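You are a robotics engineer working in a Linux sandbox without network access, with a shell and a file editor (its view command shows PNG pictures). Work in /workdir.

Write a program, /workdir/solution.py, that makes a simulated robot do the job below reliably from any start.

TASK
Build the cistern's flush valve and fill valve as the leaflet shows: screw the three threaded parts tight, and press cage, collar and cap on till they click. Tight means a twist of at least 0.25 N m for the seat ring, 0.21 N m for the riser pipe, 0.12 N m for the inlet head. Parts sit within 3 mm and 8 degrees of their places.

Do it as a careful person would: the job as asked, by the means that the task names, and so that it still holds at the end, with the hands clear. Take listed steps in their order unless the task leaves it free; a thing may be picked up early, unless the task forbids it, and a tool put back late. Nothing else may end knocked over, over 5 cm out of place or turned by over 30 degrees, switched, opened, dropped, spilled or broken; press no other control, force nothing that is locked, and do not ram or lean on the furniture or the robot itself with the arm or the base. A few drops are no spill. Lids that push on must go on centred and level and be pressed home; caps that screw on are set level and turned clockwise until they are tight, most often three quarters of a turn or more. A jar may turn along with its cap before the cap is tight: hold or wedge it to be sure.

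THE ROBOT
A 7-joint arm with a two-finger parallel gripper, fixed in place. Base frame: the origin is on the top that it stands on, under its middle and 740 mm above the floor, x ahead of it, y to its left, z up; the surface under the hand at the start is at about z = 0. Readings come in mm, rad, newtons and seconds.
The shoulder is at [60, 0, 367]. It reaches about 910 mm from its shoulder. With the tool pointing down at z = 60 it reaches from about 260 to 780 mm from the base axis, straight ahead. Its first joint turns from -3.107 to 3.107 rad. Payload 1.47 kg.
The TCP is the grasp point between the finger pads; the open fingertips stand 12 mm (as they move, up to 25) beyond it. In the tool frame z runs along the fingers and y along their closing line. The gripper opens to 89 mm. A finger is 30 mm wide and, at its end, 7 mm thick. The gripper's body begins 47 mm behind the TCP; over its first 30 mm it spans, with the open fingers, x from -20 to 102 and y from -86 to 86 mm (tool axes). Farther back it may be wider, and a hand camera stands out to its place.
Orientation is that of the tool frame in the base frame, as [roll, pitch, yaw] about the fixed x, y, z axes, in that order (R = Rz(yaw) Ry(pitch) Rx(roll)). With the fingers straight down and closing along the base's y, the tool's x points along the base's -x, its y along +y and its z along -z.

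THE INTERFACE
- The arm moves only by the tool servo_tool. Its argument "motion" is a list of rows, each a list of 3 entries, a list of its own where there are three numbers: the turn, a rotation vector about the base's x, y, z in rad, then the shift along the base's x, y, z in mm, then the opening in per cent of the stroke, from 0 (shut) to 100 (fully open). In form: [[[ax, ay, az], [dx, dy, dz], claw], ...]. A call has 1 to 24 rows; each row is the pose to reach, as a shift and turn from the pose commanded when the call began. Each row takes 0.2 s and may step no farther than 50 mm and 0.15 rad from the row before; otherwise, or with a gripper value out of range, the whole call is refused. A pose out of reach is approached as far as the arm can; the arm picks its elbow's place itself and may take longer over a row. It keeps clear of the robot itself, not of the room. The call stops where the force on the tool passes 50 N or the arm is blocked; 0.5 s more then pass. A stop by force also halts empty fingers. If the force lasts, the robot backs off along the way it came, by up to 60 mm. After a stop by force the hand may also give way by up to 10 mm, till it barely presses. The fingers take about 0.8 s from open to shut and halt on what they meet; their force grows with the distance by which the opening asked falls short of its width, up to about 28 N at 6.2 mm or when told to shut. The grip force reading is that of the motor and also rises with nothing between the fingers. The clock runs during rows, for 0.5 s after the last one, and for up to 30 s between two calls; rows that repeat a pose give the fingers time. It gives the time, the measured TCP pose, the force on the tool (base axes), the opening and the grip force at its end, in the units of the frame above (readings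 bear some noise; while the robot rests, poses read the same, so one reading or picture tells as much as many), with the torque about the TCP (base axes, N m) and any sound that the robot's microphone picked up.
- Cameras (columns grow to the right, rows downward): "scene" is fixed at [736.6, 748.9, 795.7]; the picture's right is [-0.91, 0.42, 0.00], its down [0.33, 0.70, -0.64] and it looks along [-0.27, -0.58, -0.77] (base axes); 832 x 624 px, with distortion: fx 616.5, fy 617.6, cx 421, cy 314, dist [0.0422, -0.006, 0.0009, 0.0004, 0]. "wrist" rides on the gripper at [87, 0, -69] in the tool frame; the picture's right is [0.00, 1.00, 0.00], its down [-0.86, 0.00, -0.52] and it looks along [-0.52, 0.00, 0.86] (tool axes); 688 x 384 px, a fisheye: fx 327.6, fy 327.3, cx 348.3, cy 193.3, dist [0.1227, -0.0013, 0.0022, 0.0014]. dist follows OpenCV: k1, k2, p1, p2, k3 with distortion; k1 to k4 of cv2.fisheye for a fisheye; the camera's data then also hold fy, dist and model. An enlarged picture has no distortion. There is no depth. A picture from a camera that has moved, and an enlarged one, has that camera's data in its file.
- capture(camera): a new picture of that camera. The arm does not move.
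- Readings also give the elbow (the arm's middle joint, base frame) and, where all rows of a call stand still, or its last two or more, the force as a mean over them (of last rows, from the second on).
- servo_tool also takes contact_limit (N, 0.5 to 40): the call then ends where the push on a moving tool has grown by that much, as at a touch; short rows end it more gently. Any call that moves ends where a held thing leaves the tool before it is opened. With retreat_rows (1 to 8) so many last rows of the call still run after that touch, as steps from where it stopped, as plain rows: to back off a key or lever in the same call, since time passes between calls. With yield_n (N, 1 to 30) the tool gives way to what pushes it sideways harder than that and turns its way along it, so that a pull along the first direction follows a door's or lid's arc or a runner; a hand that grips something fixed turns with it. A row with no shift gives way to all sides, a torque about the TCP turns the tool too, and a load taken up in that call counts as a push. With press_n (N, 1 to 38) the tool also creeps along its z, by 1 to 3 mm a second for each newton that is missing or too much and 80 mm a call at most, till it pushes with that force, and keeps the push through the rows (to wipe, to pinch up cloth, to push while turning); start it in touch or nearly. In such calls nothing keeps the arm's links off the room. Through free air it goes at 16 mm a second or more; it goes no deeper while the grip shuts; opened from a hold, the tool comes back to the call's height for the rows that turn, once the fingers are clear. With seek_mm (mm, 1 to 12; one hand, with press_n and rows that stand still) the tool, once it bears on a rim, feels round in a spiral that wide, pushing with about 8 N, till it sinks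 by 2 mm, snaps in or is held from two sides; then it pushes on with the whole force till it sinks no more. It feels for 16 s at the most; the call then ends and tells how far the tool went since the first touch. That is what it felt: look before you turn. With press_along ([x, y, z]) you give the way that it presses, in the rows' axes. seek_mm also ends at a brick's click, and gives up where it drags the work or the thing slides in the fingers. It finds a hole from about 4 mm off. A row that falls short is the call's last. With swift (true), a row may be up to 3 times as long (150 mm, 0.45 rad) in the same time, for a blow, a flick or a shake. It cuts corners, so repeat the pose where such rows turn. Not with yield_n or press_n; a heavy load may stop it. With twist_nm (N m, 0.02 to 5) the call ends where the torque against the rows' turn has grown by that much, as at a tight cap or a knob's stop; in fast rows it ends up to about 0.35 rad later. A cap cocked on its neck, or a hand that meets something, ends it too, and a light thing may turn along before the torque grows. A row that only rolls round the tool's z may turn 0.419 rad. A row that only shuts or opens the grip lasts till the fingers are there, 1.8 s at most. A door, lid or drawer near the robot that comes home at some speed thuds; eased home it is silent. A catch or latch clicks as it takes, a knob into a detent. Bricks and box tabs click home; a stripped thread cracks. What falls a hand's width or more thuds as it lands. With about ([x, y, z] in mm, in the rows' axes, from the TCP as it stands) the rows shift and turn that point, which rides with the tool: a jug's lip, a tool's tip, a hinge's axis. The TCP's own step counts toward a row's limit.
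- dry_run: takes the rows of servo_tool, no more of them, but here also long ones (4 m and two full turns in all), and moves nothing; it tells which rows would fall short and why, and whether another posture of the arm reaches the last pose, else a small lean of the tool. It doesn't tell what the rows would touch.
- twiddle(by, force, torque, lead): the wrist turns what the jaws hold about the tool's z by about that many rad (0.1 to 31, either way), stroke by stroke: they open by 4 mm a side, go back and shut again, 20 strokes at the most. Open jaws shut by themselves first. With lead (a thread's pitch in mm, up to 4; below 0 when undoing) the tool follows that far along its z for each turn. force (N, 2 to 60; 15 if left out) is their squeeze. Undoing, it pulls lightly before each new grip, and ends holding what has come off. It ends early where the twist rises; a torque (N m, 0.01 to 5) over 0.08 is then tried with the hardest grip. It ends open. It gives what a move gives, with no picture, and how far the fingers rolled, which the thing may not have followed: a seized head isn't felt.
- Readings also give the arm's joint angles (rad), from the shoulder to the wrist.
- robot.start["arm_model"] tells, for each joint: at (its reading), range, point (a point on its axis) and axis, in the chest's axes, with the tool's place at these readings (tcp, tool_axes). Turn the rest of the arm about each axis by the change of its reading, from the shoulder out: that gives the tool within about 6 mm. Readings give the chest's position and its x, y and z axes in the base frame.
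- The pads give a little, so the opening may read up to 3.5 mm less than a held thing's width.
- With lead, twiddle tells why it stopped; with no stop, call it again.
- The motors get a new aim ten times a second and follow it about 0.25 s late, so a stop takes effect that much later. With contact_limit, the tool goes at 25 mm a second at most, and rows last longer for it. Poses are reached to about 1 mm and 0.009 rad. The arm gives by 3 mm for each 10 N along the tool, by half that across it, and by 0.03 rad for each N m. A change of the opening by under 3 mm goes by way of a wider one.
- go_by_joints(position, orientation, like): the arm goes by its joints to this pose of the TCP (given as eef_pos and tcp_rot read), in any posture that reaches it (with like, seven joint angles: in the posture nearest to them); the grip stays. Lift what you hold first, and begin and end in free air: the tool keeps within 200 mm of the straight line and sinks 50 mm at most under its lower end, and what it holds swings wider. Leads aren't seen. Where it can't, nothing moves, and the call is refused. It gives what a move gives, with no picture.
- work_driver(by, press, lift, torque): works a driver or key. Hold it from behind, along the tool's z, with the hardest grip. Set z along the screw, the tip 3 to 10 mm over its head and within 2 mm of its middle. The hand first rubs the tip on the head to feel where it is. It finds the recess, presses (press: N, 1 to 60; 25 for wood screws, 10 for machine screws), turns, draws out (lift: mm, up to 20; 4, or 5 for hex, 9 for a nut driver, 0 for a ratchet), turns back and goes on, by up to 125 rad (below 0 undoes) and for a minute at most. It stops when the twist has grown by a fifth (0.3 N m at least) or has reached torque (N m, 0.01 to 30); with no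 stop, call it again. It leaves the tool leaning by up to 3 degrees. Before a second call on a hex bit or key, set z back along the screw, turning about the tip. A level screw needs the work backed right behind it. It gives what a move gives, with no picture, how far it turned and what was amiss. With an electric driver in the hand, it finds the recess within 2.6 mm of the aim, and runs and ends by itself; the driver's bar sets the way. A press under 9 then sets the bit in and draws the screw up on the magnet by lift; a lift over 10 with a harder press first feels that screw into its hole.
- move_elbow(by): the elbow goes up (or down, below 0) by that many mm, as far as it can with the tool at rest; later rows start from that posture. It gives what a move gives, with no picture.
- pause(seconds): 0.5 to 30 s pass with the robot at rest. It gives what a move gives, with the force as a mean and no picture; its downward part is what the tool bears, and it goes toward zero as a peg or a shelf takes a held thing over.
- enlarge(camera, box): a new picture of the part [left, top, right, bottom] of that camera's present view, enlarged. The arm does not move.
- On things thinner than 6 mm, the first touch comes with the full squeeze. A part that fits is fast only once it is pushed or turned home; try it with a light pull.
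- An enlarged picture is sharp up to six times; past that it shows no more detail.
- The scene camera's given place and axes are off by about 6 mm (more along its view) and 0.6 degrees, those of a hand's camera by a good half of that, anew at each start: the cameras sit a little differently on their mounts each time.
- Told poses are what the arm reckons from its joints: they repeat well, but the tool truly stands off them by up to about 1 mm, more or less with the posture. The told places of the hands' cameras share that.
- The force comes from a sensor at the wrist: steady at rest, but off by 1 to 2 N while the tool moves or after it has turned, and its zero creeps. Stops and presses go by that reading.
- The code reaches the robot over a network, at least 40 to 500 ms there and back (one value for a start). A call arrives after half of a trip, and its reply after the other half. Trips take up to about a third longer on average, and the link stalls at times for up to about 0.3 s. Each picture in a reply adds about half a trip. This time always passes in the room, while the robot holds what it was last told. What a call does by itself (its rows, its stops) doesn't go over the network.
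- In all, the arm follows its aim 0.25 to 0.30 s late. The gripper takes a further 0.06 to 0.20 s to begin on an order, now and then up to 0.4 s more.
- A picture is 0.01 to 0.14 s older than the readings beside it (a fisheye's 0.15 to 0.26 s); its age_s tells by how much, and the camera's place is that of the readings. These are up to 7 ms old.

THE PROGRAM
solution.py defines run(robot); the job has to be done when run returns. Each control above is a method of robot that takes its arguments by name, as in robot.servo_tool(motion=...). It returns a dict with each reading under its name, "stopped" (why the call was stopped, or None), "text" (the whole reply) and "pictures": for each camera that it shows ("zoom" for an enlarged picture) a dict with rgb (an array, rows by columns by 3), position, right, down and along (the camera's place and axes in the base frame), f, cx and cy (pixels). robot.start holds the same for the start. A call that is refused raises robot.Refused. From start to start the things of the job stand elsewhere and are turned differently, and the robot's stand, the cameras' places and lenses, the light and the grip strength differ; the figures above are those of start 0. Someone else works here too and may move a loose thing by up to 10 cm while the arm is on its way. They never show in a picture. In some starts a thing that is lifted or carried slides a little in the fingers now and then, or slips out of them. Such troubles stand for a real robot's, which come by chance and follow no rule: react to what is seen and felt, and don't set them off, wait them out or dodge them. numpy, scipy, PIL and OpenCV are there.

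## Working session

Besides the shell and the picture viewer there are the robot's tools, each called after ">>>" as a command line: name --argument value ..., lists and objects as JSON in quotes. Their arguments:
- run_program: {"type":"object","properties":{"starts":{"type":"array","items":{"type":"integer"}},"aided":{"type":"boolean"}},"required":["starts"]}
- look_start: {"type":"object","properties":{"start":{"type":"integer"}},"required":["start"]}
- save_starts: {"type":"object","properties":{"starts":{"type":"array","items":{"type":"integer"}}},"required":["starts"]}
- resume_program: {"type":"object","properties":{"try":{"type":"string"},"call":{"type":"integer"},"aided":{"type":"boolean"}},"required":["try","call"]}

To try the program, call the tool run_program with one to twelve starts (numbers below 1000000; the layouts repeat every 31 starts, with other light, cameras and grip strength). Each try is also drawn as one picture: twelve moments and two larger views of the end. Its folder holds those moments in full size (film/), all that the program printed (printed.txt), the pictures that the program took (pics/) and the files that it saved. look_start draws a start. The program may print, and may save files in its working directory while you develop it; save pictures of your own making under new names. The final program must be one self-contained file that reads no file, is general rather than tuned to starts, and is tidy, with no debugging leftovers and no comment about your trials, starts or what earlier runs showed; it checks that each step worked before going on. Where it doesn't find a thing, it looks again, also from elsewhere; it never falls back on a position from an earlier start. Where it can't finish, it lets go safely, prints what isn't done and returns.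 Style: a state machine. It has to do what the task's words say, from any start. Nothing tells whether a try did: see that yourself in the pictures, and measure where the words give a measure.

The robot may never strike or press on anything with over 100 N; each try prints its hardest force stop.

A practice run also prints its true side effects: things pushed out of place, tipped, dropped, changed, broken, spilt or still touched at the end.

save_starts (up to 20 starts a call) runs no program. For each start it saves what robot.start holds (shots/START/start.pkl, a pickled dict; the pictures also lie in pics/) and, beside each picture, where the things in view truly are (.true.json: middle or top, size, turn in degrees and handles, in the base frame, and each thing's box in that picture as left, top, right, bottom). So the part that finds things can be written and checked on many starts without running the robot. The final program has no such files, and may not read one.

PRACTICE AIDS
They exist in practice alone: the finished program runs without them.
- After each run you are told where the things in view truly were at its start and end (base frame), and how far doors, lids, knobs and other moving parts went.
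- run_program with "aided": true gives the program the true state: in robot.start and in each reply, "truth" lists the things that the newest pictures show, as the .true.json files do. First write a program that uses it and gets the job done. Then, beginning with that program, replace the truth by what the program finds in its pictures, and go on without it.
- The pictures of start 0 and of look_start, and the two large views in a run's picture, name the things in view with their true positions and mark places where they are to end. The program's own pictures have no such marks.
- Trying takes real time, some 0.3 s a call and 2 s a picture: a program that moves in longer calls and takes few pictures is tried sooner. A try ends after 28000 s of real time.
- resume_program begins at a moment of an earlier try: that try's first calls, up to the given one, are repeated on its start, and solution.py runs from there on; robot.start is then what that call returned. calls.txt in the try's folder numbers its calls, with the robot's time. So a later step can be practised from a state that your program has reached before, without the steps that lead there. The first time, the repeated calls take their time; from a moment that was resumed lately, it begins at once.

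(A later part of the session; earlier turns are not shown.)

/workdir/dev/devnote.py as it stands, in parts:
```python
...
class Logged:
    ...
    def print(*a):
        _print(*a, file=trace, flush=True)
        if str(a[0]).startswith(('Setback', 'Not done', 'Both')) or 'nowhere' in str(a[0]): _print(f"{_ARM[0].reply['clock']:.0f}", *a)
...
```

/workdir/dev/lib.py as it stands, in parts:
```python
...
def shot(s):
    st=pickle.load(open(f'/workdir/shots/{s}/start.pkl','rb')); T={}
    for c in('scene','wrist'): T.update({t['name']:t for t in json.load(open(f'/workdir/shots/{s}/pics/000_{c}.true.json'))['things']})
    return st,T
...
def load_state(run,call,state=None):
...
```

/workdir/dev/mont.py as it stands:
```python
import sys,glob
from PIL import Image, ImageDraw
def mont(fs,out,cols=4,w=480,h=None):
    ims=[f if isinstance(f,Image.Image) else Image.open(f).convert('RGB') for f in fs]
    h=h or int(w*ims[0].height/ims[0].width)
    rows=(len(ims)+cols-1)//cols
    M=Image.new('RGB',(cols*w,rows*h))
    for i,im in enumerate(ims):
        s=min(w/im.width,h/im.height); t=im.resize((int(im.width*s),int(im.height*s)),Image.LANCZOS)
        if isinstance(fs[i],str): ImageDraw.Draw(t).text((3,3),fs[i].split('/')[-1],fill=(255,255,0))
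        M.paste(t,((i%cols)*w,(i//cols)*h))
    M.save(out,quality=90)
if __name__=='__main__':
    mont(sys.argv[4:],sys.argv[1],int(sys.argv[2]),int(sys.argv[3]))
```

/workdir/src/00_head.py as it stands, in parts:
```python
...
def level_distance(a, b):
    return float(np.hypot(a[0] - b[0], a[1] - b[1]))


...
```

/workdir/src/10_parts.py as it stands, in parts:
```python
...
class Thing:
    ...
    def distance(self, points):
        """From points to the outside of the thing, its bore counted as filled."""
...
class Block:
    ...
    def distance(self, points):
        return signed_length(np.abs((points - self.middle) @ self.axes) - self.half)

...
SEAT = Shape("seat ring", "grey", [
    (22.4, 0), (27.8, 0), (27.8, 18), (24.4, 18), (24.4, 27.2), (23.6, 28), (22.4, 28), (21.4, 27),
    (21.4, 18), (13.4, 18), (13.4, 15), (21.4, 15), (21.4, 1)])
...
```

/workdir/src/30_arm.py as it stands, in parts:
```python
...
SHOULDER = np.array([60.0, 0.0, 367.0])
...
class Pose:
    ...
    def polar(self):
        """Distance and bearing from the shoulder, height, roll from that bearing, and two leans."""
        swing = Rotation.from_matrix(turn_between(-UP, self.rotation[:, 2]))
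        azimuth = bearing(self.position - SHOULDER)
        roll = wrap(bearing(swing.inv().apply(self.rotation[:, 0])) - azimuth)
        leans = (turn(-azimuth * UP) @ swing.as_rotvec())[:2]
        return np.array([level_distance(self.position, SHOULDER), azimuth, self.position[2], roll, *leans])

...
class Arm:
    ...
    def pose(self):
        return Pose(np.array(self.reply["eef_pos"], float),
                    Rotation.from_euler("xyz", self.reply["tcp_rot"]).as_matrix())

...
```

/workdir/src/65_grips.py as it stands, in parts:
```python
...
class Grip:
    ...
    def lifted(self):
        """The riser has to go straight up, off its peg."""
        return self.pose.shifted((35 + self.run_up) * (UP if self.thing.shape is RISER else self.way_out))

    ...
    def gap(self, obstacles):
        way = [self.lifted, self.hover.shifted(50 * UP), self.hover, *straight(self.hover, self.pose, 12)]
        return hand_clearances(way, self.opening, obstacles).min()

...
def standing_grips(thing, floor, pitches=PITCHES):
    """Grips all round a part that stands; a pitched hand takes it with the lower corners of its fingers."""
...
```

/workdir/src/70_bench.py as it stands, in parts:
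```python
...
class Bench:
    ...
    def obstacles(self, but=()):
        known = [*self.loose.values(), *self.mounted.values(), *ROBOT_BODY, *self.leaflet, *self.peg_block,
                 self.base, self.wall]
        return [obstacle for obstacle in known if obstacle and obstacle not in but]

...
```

>>> run_program --starts '[94,96,97,98,99,103,104,105,107,109,112,113]'

```text
start 94: the program ran to its end; ended at 840 s after 589 calls; force stops 0; side effects: none; picture: runs/033_start94/film.png
truly, at the start (base frame, mm): outlet gasket middle [523.0, 250.0, 4.0], turned 91.0 degrees; flush seal middle [485.0, 342.0, 4.0], turned -127.0 degrees; overflow tube middle [218.0, 110.0, 75.0], turned -104.0 degrees; flush float middle [584.0, 127.0, 13.0], turned -153.0 degrees; inlet washer middle [331.0, 129.0, 4.0], turned 57.0 degrees; fill float middle [483.0, -56.0, 22.0], turned 64.0 degrees; inlet filter middle [297.0, 82.0, 15.0], turned -111.0 degrees; diaphragm middle [292.0, -275.0, 8.0], turned 142.0 degrees; seat ring middle [293.0, 205.0, 14.0], turned -48.0 degrees; guide cage middle [771.0, 259.0, 47.0], turned 163.0 degrees; overflow collar middle [657.0, 234.0, 14.0], turned 86.0 degrees; riser pipe middle [279.0, -156.0, 81.0], turned -125.0 degrees; inlet head middle [145.0, -260.0, 19.0], turned -103.0 degrees; head cap middle [219.0, -100.0, 11.0], turned 152.0 degrees
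truly, at the end (base frame, mm): outlet gasket middle [449.0, 124.0, 34.0], turned 80.0 degrees; flush seal middle [449.0, 124.0, 59.0], turned -148.0 degrees; overflow tube middle [449.0, 123.0, 128.0], turned -125.0 degrees; inlet washer middle [368.0, 42.0, 34.0], turned 36.0 degrees; fill float middle [368.0, 42.0, 116.0], turned 78.0 degrees; seat ring middle [449.0, 124.0, 52.0], turned -10.0 degrees; guide cage middle [449.0, 124.0, 103.0], turned 160.0 degrees; overflow collar middle [449.0, 123.0, 207.0], turned 82.0 degrees; riser pipe middle [368.0, 42.0, 105.0], turned -22.0 degrees; inlet head middle [368.0, 42.0, 176.0], turned 51.0 degrees; head cap middle [368.0, 42.0, 197.0], turned -169.0 degrees
840 Both valves are built.

start 96: the program ran to its end; ended at 957 s after 586 calls; force stops 0; side effects: none; picture: runs/033_start96/film.png
truly, at the start (base frame, mm): outlet gasket middle [303.0, 244.0, 4.0], turned 60.0 degrees; flush seal middle [488.0, 296.0, 4.0], turned 72.0 degrees; overflow tube middle [496.0, 64.0, 75.0], turned 148.0 degrees; flush float middle [612.0, 194.0, 13.0], turned -125.0 degrees; inlet washer middle [329.0, -231.0, 4.0], turned 98.0 degrees; fill float middle [339.0, -82.0, 22.0], turned 172.0 degrees; inlet filter middle [298.0, -204.0, 15.0], turned -123.0 degrees; diaphragm middle [236.0, -217.0, 8.0], turned 34.0 degrees; seat ring middle [690.0, 337.0, 14.0], turned 48.0 degrees; guide cage middle [330.0, 423.0, 47.0], turned 34.0 degrees; overflow collar middle [521.0, 153.0, 14.0], turned -22.0 degrees; riser pipe middle [212.0, -147.0, 81.0], turned -135.0 degrees; inlet head middle [196.0, 216.0, 19.0], turned -100.0 degrees; head cap middle [223.0, 147.0, 11.0], turned -25.0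 degrees
truly, at the end (base frame, mm): outlet gasket middle [414.0, 160.0, 34.0], turned 39.0 degrees; overflow tube middle [415.0, 159.0, 128.0], turned 164.0 degrees; inlet washer middle [333.0, 78.0, 34.0], turned 152.0 degrees; fill float middle [332.0, 78.0, 116.0], turned -156.0 degrees; seat ring middle [414.0, 159.0, 52.0], turned 105.0 degrees; guide cage middle [414.0, 159.0, 103.0], turned 1.0 degrees; overflow collar middle [414.0, 159.0, 207.0], turned -18.0 degrees; riser pipe middle [332.0, 78.0, 105.0], turned -13.0 degrees; inlet head middle [332.0, 78.0, 176.0], turned -67.0 degrees; head cap middle [332.0, 78.0, 197.0], turned -52.0 degrees
956 Both valves are built.

start 97: the program ran to its end; ended at 1339 s after 727 calls; force stops 0; side effects: none; picture: runs/033_start97/film.png
truly, at the start (base frame, mm): outlet gasket middle [548.0, 37.0, 4.0], turned 2.0 degrees; flush seal middle [570.0, 366.0, 4.0], turned 79.0 degrees; overflow tube middle [332.0, -211.0, 75.0], turned -158.0 degrees; flush float middle [265.0, 200.0, 13.0], turned -132.0 degrees; inlet washer middle [432.0, -54.0, 4.0], turned -81.0 degrees; fill float middle [219.0, -50.0, 22.0], turned -32.0 degrees; inlet filter middle [223.0, 34.0, 15.0], turned -180.0 degrees; diaphragm middle [102.0, -166.0, 8.0], turned -96.0 degrees; seat ring middle [484.0, 424.0, 14.0], turned 30.0 degrees; guide cage middle [758.0, 391.0, 47.0], turned 13.0 degrees; overflow collar middle [684.0, 450.0, 14.0], turned 22.0 degrees; riser pipe middle [262.0, -145.0, 81.0], turned -129.0 degrees; inlet head middle [348.0, -312.0, 19.0], turned 112.0 degrees; head cap middle [97.0, -308.0, 11.0], turned -15.0 degrees
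truly, at the end (base frame, mm): outlet gasket middle [450.0, 124.0, 34.0], turned 16.0 degrees; overflow tube middle [450.0, 124.0, 128.0], turned -102.0 degrees; inlet washer middle [368.0, 42.0, 34.0], turned -69.0 degrees; fill float middle [367.0, 42.0, 116.0], turned -8.0 degrees; seat ring middle [449.0, 124.0, 52.0], turned 63.0 degrees; guide cage middle [449.0, 124.0, 103.0], turned -28.0 degrees; overflow collar middle [450.0, 124.0, 207.0], turned -6.0 degrees; riser pipe middle [368.0, 42.0, 105.0], turned -25.0 degrees; inlet head middle [368.0, 42.0, 176.0], turned -43.0 degrees; head cap middle [368.0, 42.0, 197.0], turned 75.0 degrees; peg block middle [262.0, -145.0, 20.0], turned -129.0 degrees
253 Setback: the overflow collar slipped out of the fingers.
1339 Both valves are built.

start 98: the program ran to its end; ended at 1034 s after 651 calls; force stops 0; side effects: none; picture: runs/033_start98/film.png
truly, at the start (base frame, mm): outlet gasket middle [696.0, 268.0, 4.0], turned -169.0 degrees; flush seal middle [558.0, 227.0, 4.0], turned 23.0 degrees; overflow tube middle [305.0, 20.0, 75.0], turned -102.0 degrees; flush float middle [713.0, 99.0, 13.0], turned 70.0 degrees; inlet washer middle [384.0, 228.0, 4.0], turned 87.0 degrees; fill float middle [235.0, -227.0, 22.0], turned -43.0 degrees; inlet filter middle [190.0, -264.0, 15.0], turned 131.0 degrees; diaphragm middle [358.0, 88.0, 8.0], turned -40.0 degrees; seat ring middle [482.0, 272.0, 14.0], turned 152.0 degrees; guide cage middle [619.0, 132.0, 47.0], turned -28.0 degrees; overflow collar middle [796.0, 251.0, 14.0], turned -16.0 degrees; riser pipe middle [368.0, -168.0, 81.0], turned -134.0 degrees; inlet head middle [252.0, -149.0, 19.0], turned 168.0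 degrees; head cap middle [208.0, -45.0, 11.0], turned -42.0 degrees; peg block middle [368.0, -168.0, 20.0], turned -134.0 degrees
truly, at the end (base frame, mm): outlet gasket middle [484.0, 88.0, 34.0], turned 165.0 degrees; flush seal middle [485.0, 88.0, 59.0], turned 10.0 degrees; overflow tube middle [485.0, 89.0, 128.0], turned -95.0 degrees; inlet washer middle [403.0, 7.0, 34.0], turned 59.0 degrees; fill float middle [404.0, 8.0, 116.0], turned 10.0 degrees; seat ring middle [484.0, 88.0, 52.0], turned -167.0 degrees; guide cage middle [484.0, 88.0, 103.0], turned -30.0 degrees; overflow collar middle [485.0, 89.0, 207.0], turned -21.0 degrees; riser pipe middle [403.0, 7.0, 105.0], turned -43.0 degrees; inlet head middle [403.0, 7.0, 176.0], turned -77.0 degrees; head cap middle [403.0, 7.0, 197.0], turned -24.0 degrees; peg block middle [368.0, -168.0, 20.0], turned -134.0 degrees
231 Setback: the inlet washer is not where it was.
1034 Both valves are built.

start 99: the program ran to its end; ended at 1001 s after 619 calls; force stops 0; side effects: none; picture: runs/033_start99/film.png
truly, at the start (base frame, mm): outlet gasket middle [457.0, 214.0, 4.0], turned -33.0 degrees; flush seal middle [238.0, 319.0, 4.0], turned 141.0 degrees; overflow tube middle [182.0, -201.0, 75.0], turned -171.0 degrees; flush float middle [349.0, 319.0, 13.0], turned -49.0 degrees; inlet washer middle [106.0, -234.0, 4.0], turned 61.0 degrees; fill float middle [253.0, -325.0, 22.0], turned 86.0 degrees; inlet filter middle [227.0, -261.0, 15.0], turned -68.0 degrees; diaphragm middle [420.0, -528.0, 8.0], turned -1.0 degrees; seat ring middle [504.0, 321.0, 14.0], turned 157.0 degrees; guide cage middle [268.0, 118.0, 47.0], turned -94.0 degrees; overflow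 collar middle [180.0, 77.0, 14.0], turned 180.0 degrees; riser pipe middle [328.0, -343.0, 81.0], turned -95.0 degrees; inlet head middle [498.0, -457.0, 19.0], turned 106.0 degrees; head cap middle [416.0, -177.0, 11.0], turned 6.0 degrees; leaflet middle [581.0, -88.0, 133.0], turned -98.0 degrees
truly, at the end (base frame, mm): outlet gasket middle [280.0, -46.0, 34.0], turned -73.0 degrees; flush seal middle [280.0, -46.0, 59.0], turned 70.0 degrees; overflow tube middle [280.0, -46.0, 128.0], turned -124.0 degrees; inlet washer middle [280.0, -159.0, 34.0], turned 102.0 degrees; fill float middle [279.0, -160.0, 116.0], turned 110.0 degrees; seat ring middle [280.0, -45.0, 52.0], turned 171.0 degrees; guide cage middle [280.0, -45.0, 103.0], turned -135.0 degrees; overflow collar middle [280.0, -46.0, 207.0], turned -179.0 degrees; riser pipe middle [280.0, -160.0, 105.0], turned -17.0 degrees; inlet head middle [280.0, -160.0, 176.0], turned -169.0 degrees; head cap middle [280.0, -160.0, 197.0], turned -4.0 degrees; leaflet middle [581.0, -88.0, 133.0], turned -98.0 degrees
9 Setback: the base was not seen.
23 Setback: the base was not seen.
1001 Both valves are built.

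start 103: the program ran to its end; ended at 823 s after 604 calls; force stops 0; side effects: none; picture: runs/033_start103/film.png
truly, at the start (base frame, mm): outlet gasket middle [790.0, 297.0, 4.0], turned -60.0 degrees; flush seal middle [642.0, 210.0, 4.0], turned 120.0 degrees; overflow tube middle [147.0, -177.0, 75.0], turned -9.0 degrees; flush float middle [522.0, 370.0, 13.0], turned 146.0 degrees; inlet washer middle [566.0, 14.0, 4.0], turned -53.0 degrees; fill float middle [316.0, 173.0, 22.0], turned 46.0 degrees; inlet filter middle [474.0, -173.0, 15.0], turned 67.0 degrees; diaphragm middle [309.0, -364.0, 8.0], turned -159.0 degrees; seat ring middle [720.0, 96.0, 14.0], turned 129.0 degrees; guide cage middle [444.0, 230.0, 47.0], turned 153.0 degrees; overflow collar middle [760.0, 425.0, 14.0], turned 171.0 degrees; riser pipe middle [258.0, -148.0, 81.0], turned -149.0 degrees; inlet head middle [334.0, 75.0, 19.0], turned -56.0 degrees; head cap middle [372.0, -67.0, 11.0], turned -15.0 degrees
truly, at the end (base frame, mm): outlet gasket middle [520.0, 124.0, 34.0], turned -67.0 degrees; flush seal middle [520.0, 124.0, 59.0], turned 114.0 degrees; overflow tube middle [521.0, 123.0, 128.0], turned 70.0 degrees; inlet washer middle [439.0, 42.0, 34.0], turned -53.0 degrees; fill float middle [439.0, 42.0, 116.0], turned 17.0 degrees; seat ring middle [520.0, 124.0, 52.0], turned -160.0 degrees; guide cage middle [520.0, 124.0, 103.0], turned 137.0 degrees; overflow collar middle [521.0, 123.0, 207.0], turned 156.0 degrees; riser pipe middle [438.0, 42.0, 105.0], turned -45.0 degrees; inlet head middle [438.0, 42.0, 176.0], turned 83.0 degrees; head cap middle [438.0, 42.0, 197.0], turned 4.0 degrees; peg block middle [258.0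, -148.0, 20.0], turned -149.0 degrees
822 Both valves are built.

start 104: the program ran to its end; ended at 774 s after 556 calls; force stops 0; side effects: none; picture: runs/033_start104/film.png
truly, at the start (base frame, mm): outlet gasket middle [616.0, 80.0, 4.0], turned -38.0 degrees; flush seal middle [544.0, 347.0, 4.0], turned -40.0 degrees; overflow tube middle [378.0, -100.0, 75.0], turned -122.0 degrees; flush float middle [771.0, 276.0, 13.0], turned 15.0 degrees; inlet washer middle [453.0, 296.0, 4.0], turned -116.0 degrees; fill float middle [388.0, -265.0, 22.0], turned -168.0 degrees; inlet filter middle [539.0, 7.0, 15.0], turned 2.0 degrees; diaphragm middle [392.0, -166.0, 8.0], turned 41.0 degrees; seat ring middle [676.0, 271.0, 14.0], turned 137.0 degrees; guide cage middle [326.0, 199.0, 47.0], turned -130.0 degrees; overflow collar middle [394.0, 384.0, 14.0], turned 34.0 degrees; riser pipe middle [285.0, -155.0, 81.0], turned -134.0 degrees; inlet head middle [250.0, 97.0, 19.0], turned 167.0 degrees; head cap middle [292.0, 31.0, 11.0], turned -177.0 degrees; leaflet middle [714.0, -66.0, 133.0], turned -126.0 degrees; peg block middle [285.0, -155.0, 20.0], turned -134.0 degrees
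truly, at the end (base frame, mm): outlet gasket middle [485.0, 159.0, 34.0], turned -25.0 degrees; overflow tube middle [485.0, 159.0, 128.0], turned -84.0 degrees; inlet washer middle [404.0, 78.0, 34.0], turned -142.0 degrees; fill float middle [403.0, 77.0, 116.0], turned -116.0 degrees; seat ring middle [484.0, 159.0, 52.0], turned -166.0 degrees; guide cage middle [484.0, 159.0, 103.0], turned -145.0 degrees; overflow collar middle [485.0, 159.0, 207.0], turned 5.0 degrees; riser pipe middle [403.0, 78.0, 105.0], turned -28.0 degrees; inlet head middle [403.0, 78.0, 176.0], turned -117.0 degrees; head cap middle [403.0, 78.0, 197.0], turned -172.0 degrees
774 Both valves are built.

start 105: the program ran to its end; ended at 1023 s after 613 calls; force stops 0; side effects: none; picture: runs/033_start105/film.png
truly, at the start (base frame, mm): outlet gasket middle [420.0, 222.0, 4.0], turned 170.0 degrees; flush seal middle [694.0, 399.0, 4.0], turned -120.0 degrees; overflow tube middle [269.0, -158.0, 75.0], turned 32.0 degrees; flush float middle [680.0, 233.0, 13.0], turned -79.0 degrees; inlet washer middle [310.0, 10.0, 4.0], turned 180.0 degrees; fill float middle [212.0, -294.0, 22.0], turned 116.0 degrees; inlet filter middle [212.0, -177.0, 15.0], turned -141.0 degrees; diaphragm middle [512.0, -85.0, 8.0], turned 173.0 degrees; seat ring middle [618.0, 325.0, 14.0], turned -32.0 degrees; guide cage middle [768.0, 185.0, 47.0], turned 177.0 degrees; overflow collar middle [672.0, 471.0, 14.0], turned -51.0 degrees; riser pipe middle [333.0, -190.0, 81.0], turned -129.0 degrees; inlet head middle [298.0, 113.0, 19.0], turned -158.0 degrees; head cap middle [450.0, -213.0, 11.0], turned 97.0 degrees; leaflet middle [730.0, -81.0, 133.0], turned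 -135.0 degrees; peg block middle [333.0, -190.0, 20.0], turned -129.0 degrees
truly, at the end (base frame, mm): outlet gasket middle [520.0, 124.0, 34.0], turned 153.0 degrees; overflow tube middle [520.0, 123.0, 128.0], turned 84.0 degrees; inlet washer middle [438.0, 42.0, 34.0], turned -178.0 degrees; fill float middle [439.0, 42.0, 116.0], turned -176.0 degrees; seat ring middle [520.0, 124.0, 52.0], turned 15.0 degrees; guide cage middle [520.0, 124.0, 103.0], turned 176.0 degrees; overflow collar middle [520.0, 123.0, 207.0], turned -76.0 degrees; riser pipe middle [438.0, 42.0, 105.0], turned -29.0 degrees; inlet head middle [438.0, 42.0, 176.0], turned -103.0 degrees; head cap middle [438.0, 42.0, 197.0], turned 131.0 degrees; peg block middle [333.0, -190.0, 20.0], turned -129.0 degrees
160 Setback: the flush seal slipped out of the fingers.
1022 Both valves are built.

start 107: the program ran to its end; ended at 394 s after 264 calls; force stops 0; side effects: none; picture: runs/033_start107/film.png
truly, at the start (base frame, mm): outlet gasket middle [355.0, 157.0, 4.0], turned -164.0 degrees; flush seal middle [545.0, 20.0, 4.0], turned -148.0 degrees; overflow tube middle [400.0, -235.0, 75.0], turned -160.0 degrees; flush float middle [497.0, 283.0, 13.0], turned -122.0 degrees; inlet washer middle [295.0, 47.0, 4.0], turned -59.0 degrees; fill float middle [230.0, 118.0, 22.0], turned -140.0 degrees; inlet filter middle [262.0, -29.0, 15.0], turned -124.0 degrees; diaphragm middle [244.0, -135.0, 8.0], turned -47.0 degrees; seat ring middle [816.0, 146.0, 14.0], turned 93.0 degrees; guide cage middle [736.0, 304.0, 47.0], turned -151.0 degrees; overflow collar middle [386.0, 322.0, 14.0], turned 72.0 degrees; riser pipe middle [270.0, -254.0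, 81.0], turned -131.0 degrees; inlet head middle [411.0, -333.0, 19.0], turned 172.0 degrees; head cap middle [96.0, -168.0, 11.0], turned 17.0 degrees
truly, at the end (base frame, mm): outlet gasket middle [449.0, 54.0, 34.0], turned 175.0 degrees; flush seal middle [545.0, 20.0, 4.0], turned -148.0 degrees; overflow tube middle [400.0, -235.0, 75.0], turned -160.0 degrees; flush float middle [497.0, 283.0, 13.0], turned -122.0 degrees; inlet washer middle [368.0, -28.0, 34.0], turned -77.0 degrees; fill float middle [230.0, 118.0, 22.0], turned -140.0 degrees; inlet filter middle [262.0, -29.0, 15.0], turned -124.0 degrees; diaphragm middle [244.0, -135.0, 8.0], turned -47.0 degrees; seat ring middle [897.0, 100.0, 14.0], turned 79.0 degrees; guide cage middle [640.0, 200.0, 47.0], turned -156.0 degrees; overflow collar middle [386.0, 322.0, 14.0], turned 72.0 degrees; riser pipe middle [270.0, -254.0, 81.0], turned -131.0 degrees; inlet head middle [411.0, -333.0, 19.0], turned 172.0 degrees; head cap middle [97.0, -280.0, 11.0], turned 10.0 degrees; peg block middle [270.0, -254.0, 20.0], turned -131.0 degrees
130 Setback: the head cap slipped out of the fingers.
166 Setback: the hand cannot get at the seat ring.
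175 Setback: the hand cannot get at the seat ring.
183 Setback: the hand cannot get at the seat ring.
192 Setback: the hand cannot get at the seat ring.
200 Setback: the hand cannot get at the seat ring.
284 Setback: the hand cannot get at the seat ring.
292 Setback: the hand cannot get at the seat ring.
301 Setback: the hand cannot get at the seat ring.
309 Setback: the hand cannot get at the seat ring.
318 Setback: the hand cannot get at the seat ring.
327 Setback: the hand cannot get at the seat ring.
335 Setback: the hand cannot get at the seat ring.
344 Setback: the hand cannot get at the seat ring.
353 Setback: the hand cannot get at the seat ring.
361 Setback: the hand cannot get at the seat ring.
370 Setback: the hand cannot get at the seat ring.
378 Setback: the hand cannot get at the seat ring.
387 Setback: the hand cannot get at the seat ring.
394 Not done: the seat ring.
394 Not done: the riser pipe.
394 Not done: the flush seal.
394 Not done: the fill float.
394 Not done: the overflow tube.
394 Not done: the inlet filter.
394 Not done: the flush float.
394 Not done: the inlet head.
394 Not done: the guide cage.
394 Not done: the diaphragm.
394 Not done: the overflow collar.
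394 Not done: the head cap.

start 109: the program ran to its end; ended at 948 s after 612 calls; force stops 0; side effects: none; picture: runs/033_start109/film.png
truly, at the start (base frame, mm): outlet gasket middle [641.0, 172.0, 4.0], turned 103.0 degrees; flush seal middle [460.0, 461.0, 4.0], turned 133.0 degrees; overflow tube middle [269.0, 10.0, 75.0], turned -178.0 degrees; flush float middle [416.0, 382.0, 13.0], turned -130.0 degrees; inlet washer middle [313.0, 47.0, 4.0], turned -43.0 degrees; fill float middle [302.0, 142.0, 22.0], turned 139.0 degrees; inlet filter middle [262.0, -239.0, 15.0], turned -173.0 degrees; diaphragm middle [457.0, -37.0, 8.0], turned 120.0 degrees; seat ring middle [514.0, 590.0, 14.0], turned -81.0 degrees; guide cage middle [560.0, 28.0, 47.0], turned -59.0 degrees; overflow collar middle [752.0, 361.0, 14.0], turned 42.0 degrees; riser pipe middle [333.0, -99.0, 81.0], turned -132.0 degrees; inlet head middle [267.0, 231.0, 19.0], turned -16.0 degrees; head cap middle [393.0, -152.0, 11.0], turned 61.0 degrees; peg block middle [333.0, -99.0, 20.0], turned -132.0 degrees
truly, at the end (base frame, mm): outlet gasket middle [520.0, 194.0, 34.0], turned 109.0 degrees; flush seal middle [520.0, 194.0, 59.0], turned 109.0 degrees; overflow tube middle [521.0, 194.0, 128.0], turned -158.0 degrees; inlet washer middle [439.0, 113.0, 34.0], turned -24.0 degrees; fill float middle [438.0, 113.0, 116.0], turned 125.0 degrees; seat ring middle [520.0, 194.0, 52.0], turned -47.0 degrees; guide cage middle [520.0, 194.0, 103.0], turned -39.0 degrees; overflow collar middle [521.0, 194.0, 207.0], turned 37.0 degrees; riser pipe middle [438.0, 113.0, 105.0], turned -36.0 degrees; inlet head middle [438.0, 113.0, 176.0], turned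 27.0 degrees; head cap middle [438.0, 113.0, 197.0], turned 102.0 degrees; peg block middle [333.0, -99.0, 20.0], turned -132.0 degrees
948 Both valves are built.

start 112: the program ran to its end; ended at 896 s after 611 calls; force stops 0; side effects: none; picture: runs/033_start112/film.png
truly, at the start (base frame, mm): outlet gasket middle [483.0, 364.0, 4.0], turned -62.0 degrees; flush seal middle [562.0, 463.0, 4.0], turned 128.0 degrees; overflow tube middle [509.0, -76.0, 75.0], turned 26.0 degrees; flush float middle [657.0, 169.0, 13.0], turned -51.0 degrees; inlet washer middle [312.0, 119.0, 4.0], turned 4.0 degrees; fill float middle [574.0, -15.0, 22.0], turned 164.0 degrees; inlet filter middle [298.0, -118.0, 15.0], turned -55.0 degrees; diaphragm middle [199.0, 55.0, 8.0], turned 146.0 degrees; seat ring middle [432.0, 254.0, 14.0], turned 106.0 degrees; guide cage middle [754.0, 313.0, 47.0], turned 54.0 degrees; overflow collar middle [644.0, 48.0, 14.0], turned 139.0 degrees; riser pipe middle [388.0, -197.0, 81.0], turned -133.0 degrees; inlet head middle [286.0, -57.0, 19.0], turned 0.0 degrees; head cap middle [159.0, -249.0, 11.0], turned -37.0 degrees
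truly, at the end (base frame, mm): outlet gasket middle [520.0, 123.0, 34.0], turned -88.0 degrees; flush seal middle [520.0, 124.0, 59.0], turned 103.0 degrees; overflow tube middle [520.0, 123.0, 128.0], turned 50.0 degrees; inlet washer middle [439.0, 43.0, 34.0], turned -19.0 degrees; fill float middle [439.0, 42.0, 116.0], turned 172.0 degrees; seat ring middle [520.0, 124.0, 52.0], turned 147.0 degrees; guide cage middle [520.0, 124.0, 103.0], turned 44.0 degrees; overflow collar middle [520.0, 123.0, 207.0], turned 149.0 degrees; riser pipe middle [438.0, 42.0, 105.0], turned -33.0 degrees; inlet head middle [438.0, 42.0, 176.0], turned 95.0 degrees; head cap middle [438.0, 42.0, 197.0], turned 37.0 degrees; peg block middle [388.0, -197.0, 20.0], turned -133.0 degrees
896 Both valves are built.

start 113: the program ran to its end; ended at 1068 s after 668 calls; force stops 0; side effects: none; picture: runs/033_start113/film.png
truly, at the start (base frame, mm): outlet gasket middle [480.0, -110.0, 4.0], turned -114.0 degrees; flush seal middle [722.0, -288.0, 4.0], turned -65.0 degrees; overflow tube middle [510.0, -304.0, 75.0], turned 132.0 degrees; flush float middle [719.0, -402.0, 13.0], turned -162.0 degrees; inlet washer middle [217.0, -139.0, 4.0], turned 145.0 degrees; fill float middle [224.0, -380.0, 22.0], turned 165.0 degrees; inlet filter middle [226.0, -90.0, 15.0], turned -138.0 degrees; diaphragm middle [331.0, -113.0, 8.0], turned -6.0 degrees; seat ring middle [617.0, -356.0, 14.0], turned -1.0 degrees; guide cage middle [859.0, -196.0, 47.0], turned 127.0 degrees; overflow collar middle [724.0, -67.0, 14.0], turned 65.0 degrees; riser pipe middle [179.0, -298.0, 81.0], turned 176.0 degrees; inlet head middle [126.0, -226.0, 19.0],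 turned -78.0 degrees; head cap middle [41.0, -239.0, 11.0], turned -89.0 degrees; peg block middle [179.0, -298.0, 20.0], turned 176.0 degrees; leaflet middle [461.0, -535.0, 133.0], turned 177.0 degrees
truly, at the end (base frame, mm): outlet gasket middle [455.0, -230.0, 34.0], turned -130.0 degrees; overflow tube middle [456.0, -230.0, 128.0], turned 136.0 degrees; inlet washer middle [341.0, -230.0, 34.0], turned 138.0 degrees; fill float middle [340.0, -230.0, 116.0], turned -169.0 degrees; seat ring middle [455.0, -230.0, 52.0], turned 61.0 degrees; guide cage middle [455.0, -230.0, 103.0], turned 106.0 degrees; overflow collar middle [456.0, -230.0, 207.0], turned 32.0 degrees; riser pipe middle [340.0, -230.0, 105.0], turned -97.0 degrees; inlet head middle [340.0, -230.0, 176.0], turned 37.0 degrees; head cap middle [340.0, -230.0, 197.0], turned -34.0 degrees; peg block middle [179.0, -298.0, 20.0], turned 176.0 degrees
1068 Both valves are built.
```

```bash
cd /workdir; awk '$1>=50 && $1<=176' runs/033_start107/trace.txt | grep -vE "refresh (flush|fill|diaph|inlet|outlet|overflow|riser)" | cut -c1-190 | head -70
```

```text
  56.4 stub wrist outlet [448.49 52.59 52.08] 0.89  <n023>
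  56.4 stub wrist inlet [367.28 -28.92 54.17] 0.83  <n024>
  56.4 mount wrist [4.06 -0.15 7.53] [-2.4 -0.38 1.11] ([448.67 52.84 30], [367.39 -28.76 30]) 1.88 
  63.9 stub wrist inlet [367.82 -28.61 54.11] 0.91  <n025>
  63.9 mount wrist [4 -0.19 7.57] [-2.28 -0.62 1.29] ([448.67 52.84 30], [367.45 -28.78 30]) 1.89 
  63.9 ===== DECIDE outlet gasket None call 47 real 135 cpu 15
  63.9 ===== PICK outlet gasket guide cage call 47 real 136 cpu 15
  63.9 grip ([745.02 0.42 101.09 0 -0 -0.2], 0.20, -15.86, False, 60.00, 72, 34.80) 
  71.3 refresh seat ring (0.72, [1.47 2.32 0]) 
  71.3 refresh guide cage (0.86, [-1.59 3.46 0]) 
  71.3 identify wrist guide cage 0.74 ((guide cage, 0.73)) [735.26 303.67 46.5] [0.000 0.000 1.000]  <n026>
  71.3 grip ([745.52 0.42 101.09 0 0 -0.2], 0.20, -15.86, False, 60.00, 72, 26.80) 
  78.5 gripped 55.60 56 21.60 (-0.10, -0.10, 0.10) [0.470 0.130 0.110] 
  80.2 ===== DECIDE outlet gasket guide cage call 58 real 156 cpu 16
  80.2 ===== SET_DOWN outlet gasket guide cage call 58 real 156 cpu 16
  81.5 in hand [-15.54 0.44 51.33] [0.194 -0.002 -0.981] moved [0.76 0.44 -1.18] 0.69  <n027>
  88.1 in hand [-15.73 0.7 51.84] [0.194 -0.004 -0.981] moved [-0.188 0.260 0.509] 0.72  <n028>
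  94.9 set down [640.43 199.86 47.3] [0.001 0.004 1.000] 0.68 (-0.10, -0.50, 2.10) 
  97.8 ===== DECIDE outlet gasket guide cage call 68 real 189 cpu 20
  97.8 ===== PICK outlet gasket head cap call 68 real 189 cpu 20
  97.8 grip ([166.42 -1.37 29.22 0 -0 0.2], -0.20, 8.31, True, 14.20, 57, 38.60) 
 108.8 refresh head cap (0.93, [1.66 -0.54 0]) 
 108.8 grip ([167.28 -1.36 29.22 0 -0 0.2], -0.20, 8.31, True, 14.46, 57, 30.34) 
 113.7 refresh head cap (0.91, [-0.166 0.820 -0.000]) 
 113.7 identify wrist head cap 0.59 ((flush float, 0.38), (head cap, 0.91)) [95.21 -168 10.5] [0.000 0.000 1.000]  <n029>
 113.7 grip ([166.97 -1.36 29.22 0 0 0.2], -0.20, 8.31, True, 14.32, 57, 30.48) 
 121.2 gripped 40.80 41 21.80 (-0.70, 0.00, 0.00) [0.151 0.118 0.183] 
 122.8 ===== DECIDE outlet gasket head cap call 85 real 221 cpu 21
 122.8 ===== SET_DOWN outlet gasket head cap call 85 real 221 cpu 21
 124.1 in hand [8.37 0.64 17.11] [-0.195 0.001 -0.981] moved [-0.036 0.638 -0.478] 0.92  <n030>
 129.7 ===== RECOVER outlet gasket head cap call 90 real 234 cpu 22
 139.8 ===== DECIDE outlet gasket head cap call 93 real 242 cpu 22
 139.8 ===== SEARCH outlet gasket head cap call 93 real 242 cpu 22
 144.2 identify wrist head cap 0.91 ((flush float, 0.26), (head cap, 0.88)) [96.3 -280.28 10.5] [0.000 0.000 1.000]  <n031>
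 144.2 ===== DECIDE outlet gasket head cap call 98 real 252 cpu 22
 144.2 ===== PICK outlet gasket seat ring call 98 real 252 cpu 22
 144.2 grip ([773.69 0.19 27.08 0 -0 -0.35], 0.35, -7.03, False, 21.45, 71.60, 42.78) 
 156.2 refresh seat ring (0.00, [10.35 14.08 0]) 
 156.2 identify wrist seat ring 0.73 ((seat ring, 0.75)) [896.85 99.44 14] [0.000 0.000 1.000]  <n032>
 156.2 refresh guide cage None 
 156.2 identify wrist seat ring 0.75 ((seat ring, 0.76)) [896.86 99.45 14] [0.000 0.000 1.000]  <n033>
 156.2 grip None 
 156.2 ===== MAKE_ROOM outlet gasket seat ring call 106 real 271 cpu 24
 165.8 refresh seat ring (0.63, [0.041 0.042 0.000]) 
 165.8 identify wrist seat ring 0.76 ((seat ring, 0.66)) [895.94 99.36 14] [0.000 0.000 1.000]  <n034>
 165.8 grip None 
 165.8 ===== RECOVER outlet gasket seat ring call 111 real 282 cpu 25
 171.5 ===== DECIDE outlet gasket seat ring call 113 real 286 cpu 25
 171.5 ===== PICK outlet gasket seat ring call 113 real 286 cpu 25
 171.5 grip None 
 171.5 ===== MAKE_ROOM outlet gasket seat ring call 113 real 286 cpu 25
 174.7 refresh seat ring (0.63, [1.27 0.14 0]) 
 174.7 identify wrist seat ring 0.66 ((seat ring, 0.67)) [895.74 99.21 14] [0.000 0.000 1.000]  <n035>
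 174.7 grip None 
 174.7 ===== RECOVER outlet gasket seat ring call 117 real 295 cpu 26
```

```bash
cd /workdir; ls runs/033_start107/film; python3 dev/mont.py v/m.jpg 2 700 runs/033_start107/film/$(ls runs/033_start107/film | sed -n 1p) runs/033_start107/film/$(ls runs/033_start107/film | sed -n 6p)
```

```text
00_0s.png
01_18s.png
02_35s.png
03_63s.png
04_88s.png
05_110s.png
06_144s.png
07_173s.png
08_217s.png
09_273s.png
10_322s.png
11_394s.png
```

View /workdir/v/m.jpg

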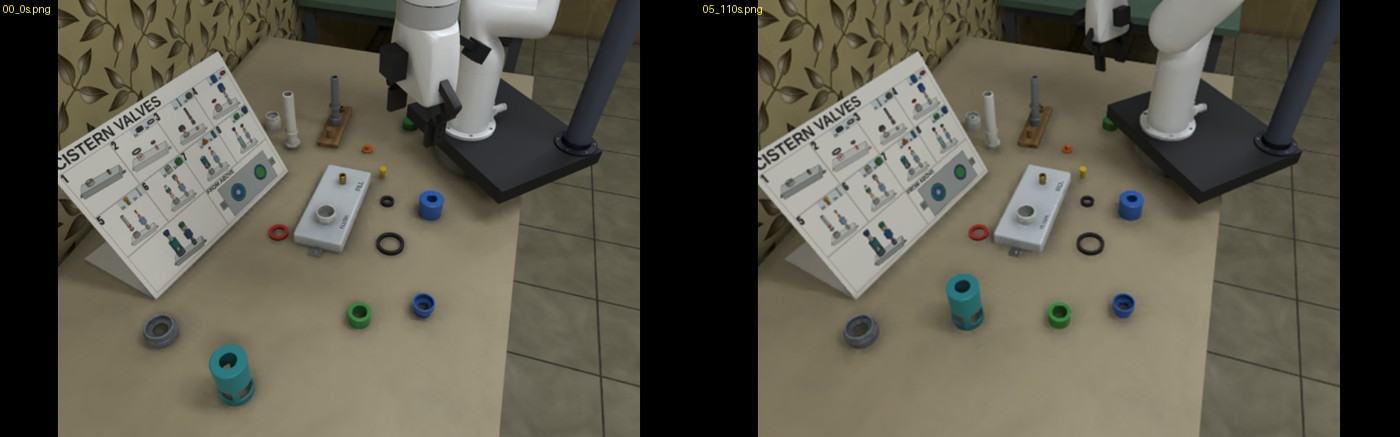

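```bash
cd /workdir; cat > /tmp/a.py <<'E'
exec(open('/workdir/dev/lib.py').read())
J=load_state('033_start107',113); b=J.bench; t=b.loose[SEAT]; print(t.middle, level_distance(t.middle,SHOULDER))
print('leaflet', [l.distance(t.middle) for l in b.leaflet], 'wall', b.wall.distance(t.middle))
obs=[o for o in b.obstacles([t]) if o.highest>3]
rows=[]
for g in standing_grips(t,0.0):
    if g.opening>g.width+10: rows.append((np.linalg.norm(g.pose.wrist-SHOULDER),np.linalg.norm(g.lifted.wrist-SHOULDER),np.arcsin(g.pose.rotation[2,0]),g.pose.polar()[3],g.gap(obs),g.gap([t])))
for r in sorted(rows)[:8]: print(np.array(r))
st,T=shot(0); m=st['arm_model']; print(m)
E
python3 /tmp/a.py
```

```text
[895.941  99.359  14.   ] 841.8253009085981
leaflet [np.float64(83.16929063051901), np.float64(120.56903630724034)] wall 170.7845077566392
[641.684 627.645   1.      0.    -14.183   8.003]
[644.139 632.903   0.8     0.     -3.466   8.012]
[648.608 634.79    1.     -0.265 -21.542   8.003]
[648.608 634.79    1.      0.265 -24.101   8.003]
[649.698 638.642   0.8    -0.264 -12.446   8.012]
[649.698 638.642   0.8     0.264 -17.813   8.012]
[656.035 646.83    0.65    0.      3.776   8.003]
[660.612 651.552   0.65   -0.263  -4.614   8.003]
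{'at': [1.69681, -0.76184, -1.58493, 2.07712, -0.83357, 1.20236, -2.65726], 'range': [[-3.05433, 3.05433], [-2.02458, 2.05949], [-3.05433, 3.05433], [-0.05236, 3.15905], [-3.05433, 3.05433], [-1.65806, 3.10669], [-3.05433, 3.05433]], 'point': [[60.0, 0.0, 0.0], [60.0, 0.0, 0.0], [85.4, -200.6, 212.0], [137.6, -194.6, 211.5], [463.9, -88.3, 137.1], [463.9, -88.3, 137.1], [531.3, -53.0, 40.2]], 'axis': [[0.0, 0.0, 1.0], [-0.9921, -0.1257, 0.0], [0.0868, -0.6848, 0.7235], [-0.077, 0.7195, 0.6902], [0.8266, 0.4332, -0.3594], [-0.4645, 0.8856, -0.0009], [0.0012, -0.0004, -1.0]], 'slides': [False, False, False, False, False, False, False], 'tcp': [531.5, -53.1, -109.6], 'tool_axes': [[-1.0, 0.0012, -0.0012], [0.0012, 1.0, -0.0004], [0.0012, -0.0004, -1.0]]}
```

```bash
cd /workdir; cat > /tmp/a.py <<'E'
exec(open('/workdir/dev/lib.py').read())
R=[]
for s in range(31):
    st,T=shot(s)
    for n,t in T.items():
        if n not in('leaflet','peg block'): R.append((round(level_distance(t['centre'],SHOULDER)),round(np.hypot(*t['centre'][:2])),n[-6:],s))
print(sorted(R)[-40:]); print(sorted(R)[:10])
J=load_state('033_start107',113); b=J.bench; t=b.loose[SEAT]
obs=[o for o in b.obstacles([t]) if o.highest>3]
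for g in standing_grips(t,0.0,[0.65,0.8,1.0]):
    if g.opening>g.width+10 and abs(g.pose.polar()[3])<0.01:
        print(g.pose.wrist,[(getattr(getattr(o,'shape',0),'name',o.middle.round()),round(g.gap([o]))) for o in obs if g.gap([o])<20])
E
python3 /tmp/a.py; grep -h "refresh" runs/0{23,26,33}*/trace.txt | grep -E "\(0\.[01]" | wc -l;  for d in runs/0{23,26,33}*; do grep -A1 -E "refresh.*\(0\.[012]" $d/trace.txt | grep identify | sed "s/^/${d##*start} /" | cut -c1-150; done | head -40
```

```text
[(719, 763, 'gasket', 8), (722, 777, 'h seal', 20), (724, 781, 'e cage', 22), (725, 778, 'h seal', 26), (727, 778, 't ring', 27), (732, 790, 'e cage', 12), (737, 784, 'collar', 24), (741, 796, 'e cage', 14), (743, 798, 'gasket', 25), (744, 782, 't ring', 16), (747, 773, 'h seal', 17), (747, 796, 'gasket', 22), (749, 801, 'h seal', 12), (754, 805, 'h seal', 7), (755, 808, 't ring', 22), (757, 812, 'collar', 9), (757, 813, 'e cage', 1), (759, 817, 't ring', 0), (761, 816, 'e cage', 19), (762, 820, ' float', 29), (763, 819, ' float', 11), (769, 817, ' float', 8), (769, 819, 'collar', 4), (770, 829, 't ring', 14), (771, 821, 'collar', 21), (772, 821, 'collar', 12), (772, 824, ' float', 20), (778, 828, 'h seal', 25), (778, 835, 'collar', 5), (779, 836, 'collar', 15), (781, 834, 'collar', 16), (788, 844, 'gasket', 10), (793, 849, ' float', 28), (800, 853, 'e cage', 4), (802, 855, 'collar', 23), (810, 866, 't ring', 26), (819, 871, 'collar', 10), (823, 881, 'e cage', 20), (824, 882, 'collar', 27), (829, 873, 'collar', 25)]
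[(117, 177, ' float', 22), (123, 180, 'washer', 15), (143, 196, 'collar', 6), (150, 207, 'phragm', 19), (152, 206, 'washer', 13), (155, 213, 'ad cap', 5), (163, 222, 'ad cap', 24), (166, 226, 'r pipe', 8), (167, 225, ' float', 4), (167, 226, 'filter', 4)]
[683.879  74.154 178.166] [(array([ 664., -107.,  132.]), 4)]
[660.266  71.347 144.502] [(array([ 664., -107.,  132.]), -3)]
[637.091  68.593  94.936] [(array([ 664., -107.,  132.]), -14)]
125
33   94.5 identify wrist flush seal 0.81 ((flush seal, 0.94)) [403.33 135.24 3.5] [0.000 0.000 1.000]  <n028>
33  167.1 identify wrist outlet gasket 0.79 ((outlet gasket, 0.84)) [595.99 22.8 4] [0.000 0.000 1.000]  <n034>
33  202.5 identify wrist diaphragm 0.35 ((diaphragm, 0.00)) [302.43 82.55 8] [0.000 0.000 1.000]  <n040>
33  327.0 identify wrist inlet head 0.23 ((inlet head, 0.62)) [160.03 -299.73 18.5] [0.000 0.000 1.000]  <n049>
33  471.0 identify wrist overflow tube 0.22 ((overflow tube, 0.76)) [320.31 -198.47 75] [0.000 0.000 1.000]  <n063>
40  250.3 identify wrist inlet washer 0.80 ((inlet washer, 0.85)) [377.6 243.44 4] [0.000 0.000 1.000]  <n046>
40  473.8 identify wrist flush seal 0.60 ((flush seal, 0.96)) [566.98 236.24 3.5] [0.000 0.000 1.000]  <n058>
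40  499.3 identify wrist fill float 0.60 ((overflow collar, 0.15), (fill float, 0.89)) [262.82 66.23 22] [0.000 0.000 1.000]  <n062>
40  632.0 identify wrist inlet head 0.39 ((inlet head, 0.79)) [332.11 135.8 18.5] [0.000 0.000 1.000]  <n079>
48  201.3 identify wrist riser pipe 0.21 ((riser pipe, 0.53)) [344.32 111.38 81] [0.000 0.000 1.000]  <n042>
48  271.6 identify wrist inlet washer 0.66 ((inlet washer, 0.81)) [200.02 313.27 4] [0.000 0.000 1.000]  <n049>
56  780.4 identify wrist overflow collar 0.21 ((overflow collar, 0.84)) [303.78 127.21 14] [0.000 0.000 1.000]  <n090>
69  207.1 identify wrist seat ring 0.74 ((seat ring, 0.60)) [475.31 500.92 14] [0.000 0.000 1.000]  <n041>
69  207.1 identify wrist flush float 0.22 ((flush float, 0.00), (head cap, 0.00)) [542.5 286.84 13] [0.000 0.000 1.000]  <n042>
69  508.1 identify wrist inlet head 0.23 ((inlet head, 0.10)) [382.1 -3.3 48.5] [0.000 0.000 -1.000]  <n065>
70  306.3 identify wrist overflow tube 0.34 ((overflow tube, 0.71)) [340.07 339.08 75] [0.000 0.000 1.000]  <n041>
70  312.1 identify wrist inlet washer 0.25 ((inlet washer, 0.00)) [475.61 284.6 4] [0.000 0.000 1.000]  <n042>
70  395.4 identify wrist seat ring 0.60 ((seat ring, 0.78)) [679.35 308.94 14] [0.000 0.000 1.000]  <n051>
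70  603.9 identify wrist flush seal 0.87 ((flush seal, 0.97)) [687.66 174.72 3.5] [0.000 0.000 1.000]  <n059>
75  393.6 identify wrist riser pipe 0.58 ((riser pipe, 0.64)) [256.47 -182.99 81] [0.000 0.000 1.000]  <n044>
75  393.6 identify wrist overflow tube 0.33 ((overflow tube, 0.65)) [79.79 -360.65 75] [0.000 0.000 1.000]  <n045>
77  100.7 identify wrist inlet head 0.27 ((inlet head, 0.49)) [180.95 -216.63 18.5] [0.000 0.000 1.000]  <n030>
77  105.0 identify wrist inlet washer 0.81 ((inlet washer, 0.80)) [173.11 -47.25 4] [0.000 0.000 1.000]  <n031>
77  303.6 identify wrist inlet head 0.23 ((inlet head, 0.68)) [180.67 -216.38 18.5] [0.000 0.000 1.000]  <n046>
77  433.1 identify wrist inlet head 0.29 ((inlet head, 0.60)) [181.25 -216.74 18.5] [0.000 0.000 1.000]  <n055>
77  467.7 identify wrist overflow tube 0.24 ((overflow tube, 0.61)) [288.56 92.71 75] [0.000 0.000 1.000]  <n060>
77  531.6 identify wrist flush float 0.60 ((head cap, 0.46), (flush float, 0.86)) [680.79 93.55 13] [0.000 0.000 1.000]  <n069>
79  157.4 identify wrist riser pipe 0.21 ((riser pipe, 0.21)) [323.79 25.71 67] [0.000 0.000 -1.000]  <n032>
80  258.1 identify wrist inlet washer 0.60 ((inlet washer, 0.97)) [337.4 191.9 4] [0.000 0.000 1.000]  <n048>
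80  772.5 identify wrist diaphragm 0.60 ((diaphragm, 0.93)) [466.93 229.35 8] [0.000 0.000 1.000]  <n089>
84   73.6 identify wrist guide cage 0.67 ((guide cage, 0.75)) [741.87 242.12 46.5] [0.000 0.000 1.000]  <n027>
84  167.7 identify wrist outlet gasket 0.86 ((outlet gasket, 0.91)) [725.27 427.83 4] [0.000 0.000 1.000]  <n033>
84  217.6 identify wrist inlet head 0.21 ((inlet head, 0.54)) [254.8 118.96 18.5] [0.000 0.000 1.000]  <n037>
84  281.4 identify wrist guide cage 0.27 ((guide cage, 0.63)) [580.66 299.95 46.5] [0.000 0.000 1.000]  <n044>
84  618.9 identify wrist overflow tube 0.36 ((overflow tube, 0.78)) [154.05 -290.34 75] [0.000 0.000 1.000]  <n069>
86  245.9 identify wrist diaphragm 0.25 ((diaphragm, 0.86)) [257.22 -254.8 8] [0.000 0.000 1.000]  <n035>
86  330.8 identify wrist inlet washer 0.60 ((inlet washer, 0.82)) [286.3 229.37 4] [0.000 0.000 1.000]  <n045>
86  560.2 identify wrist flush float 0.33 ((flush float, 0.95), (head cap, 0.77)) [537.27 47.05 13] [0.000 0.000 1.000]  <n057>
86  623.0 identify wrist overflow tube 0.00 ((overflow tube, 0.72)) [380.78 -320.05 75] [0.000 0.000 1.000]  <n066>
86  728.1 identify wrist inlet head 0.56 ((inlet head, 0.85)) [322.15 179.04 18.5] [0.000 0.000 1.000]  <n078>
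```

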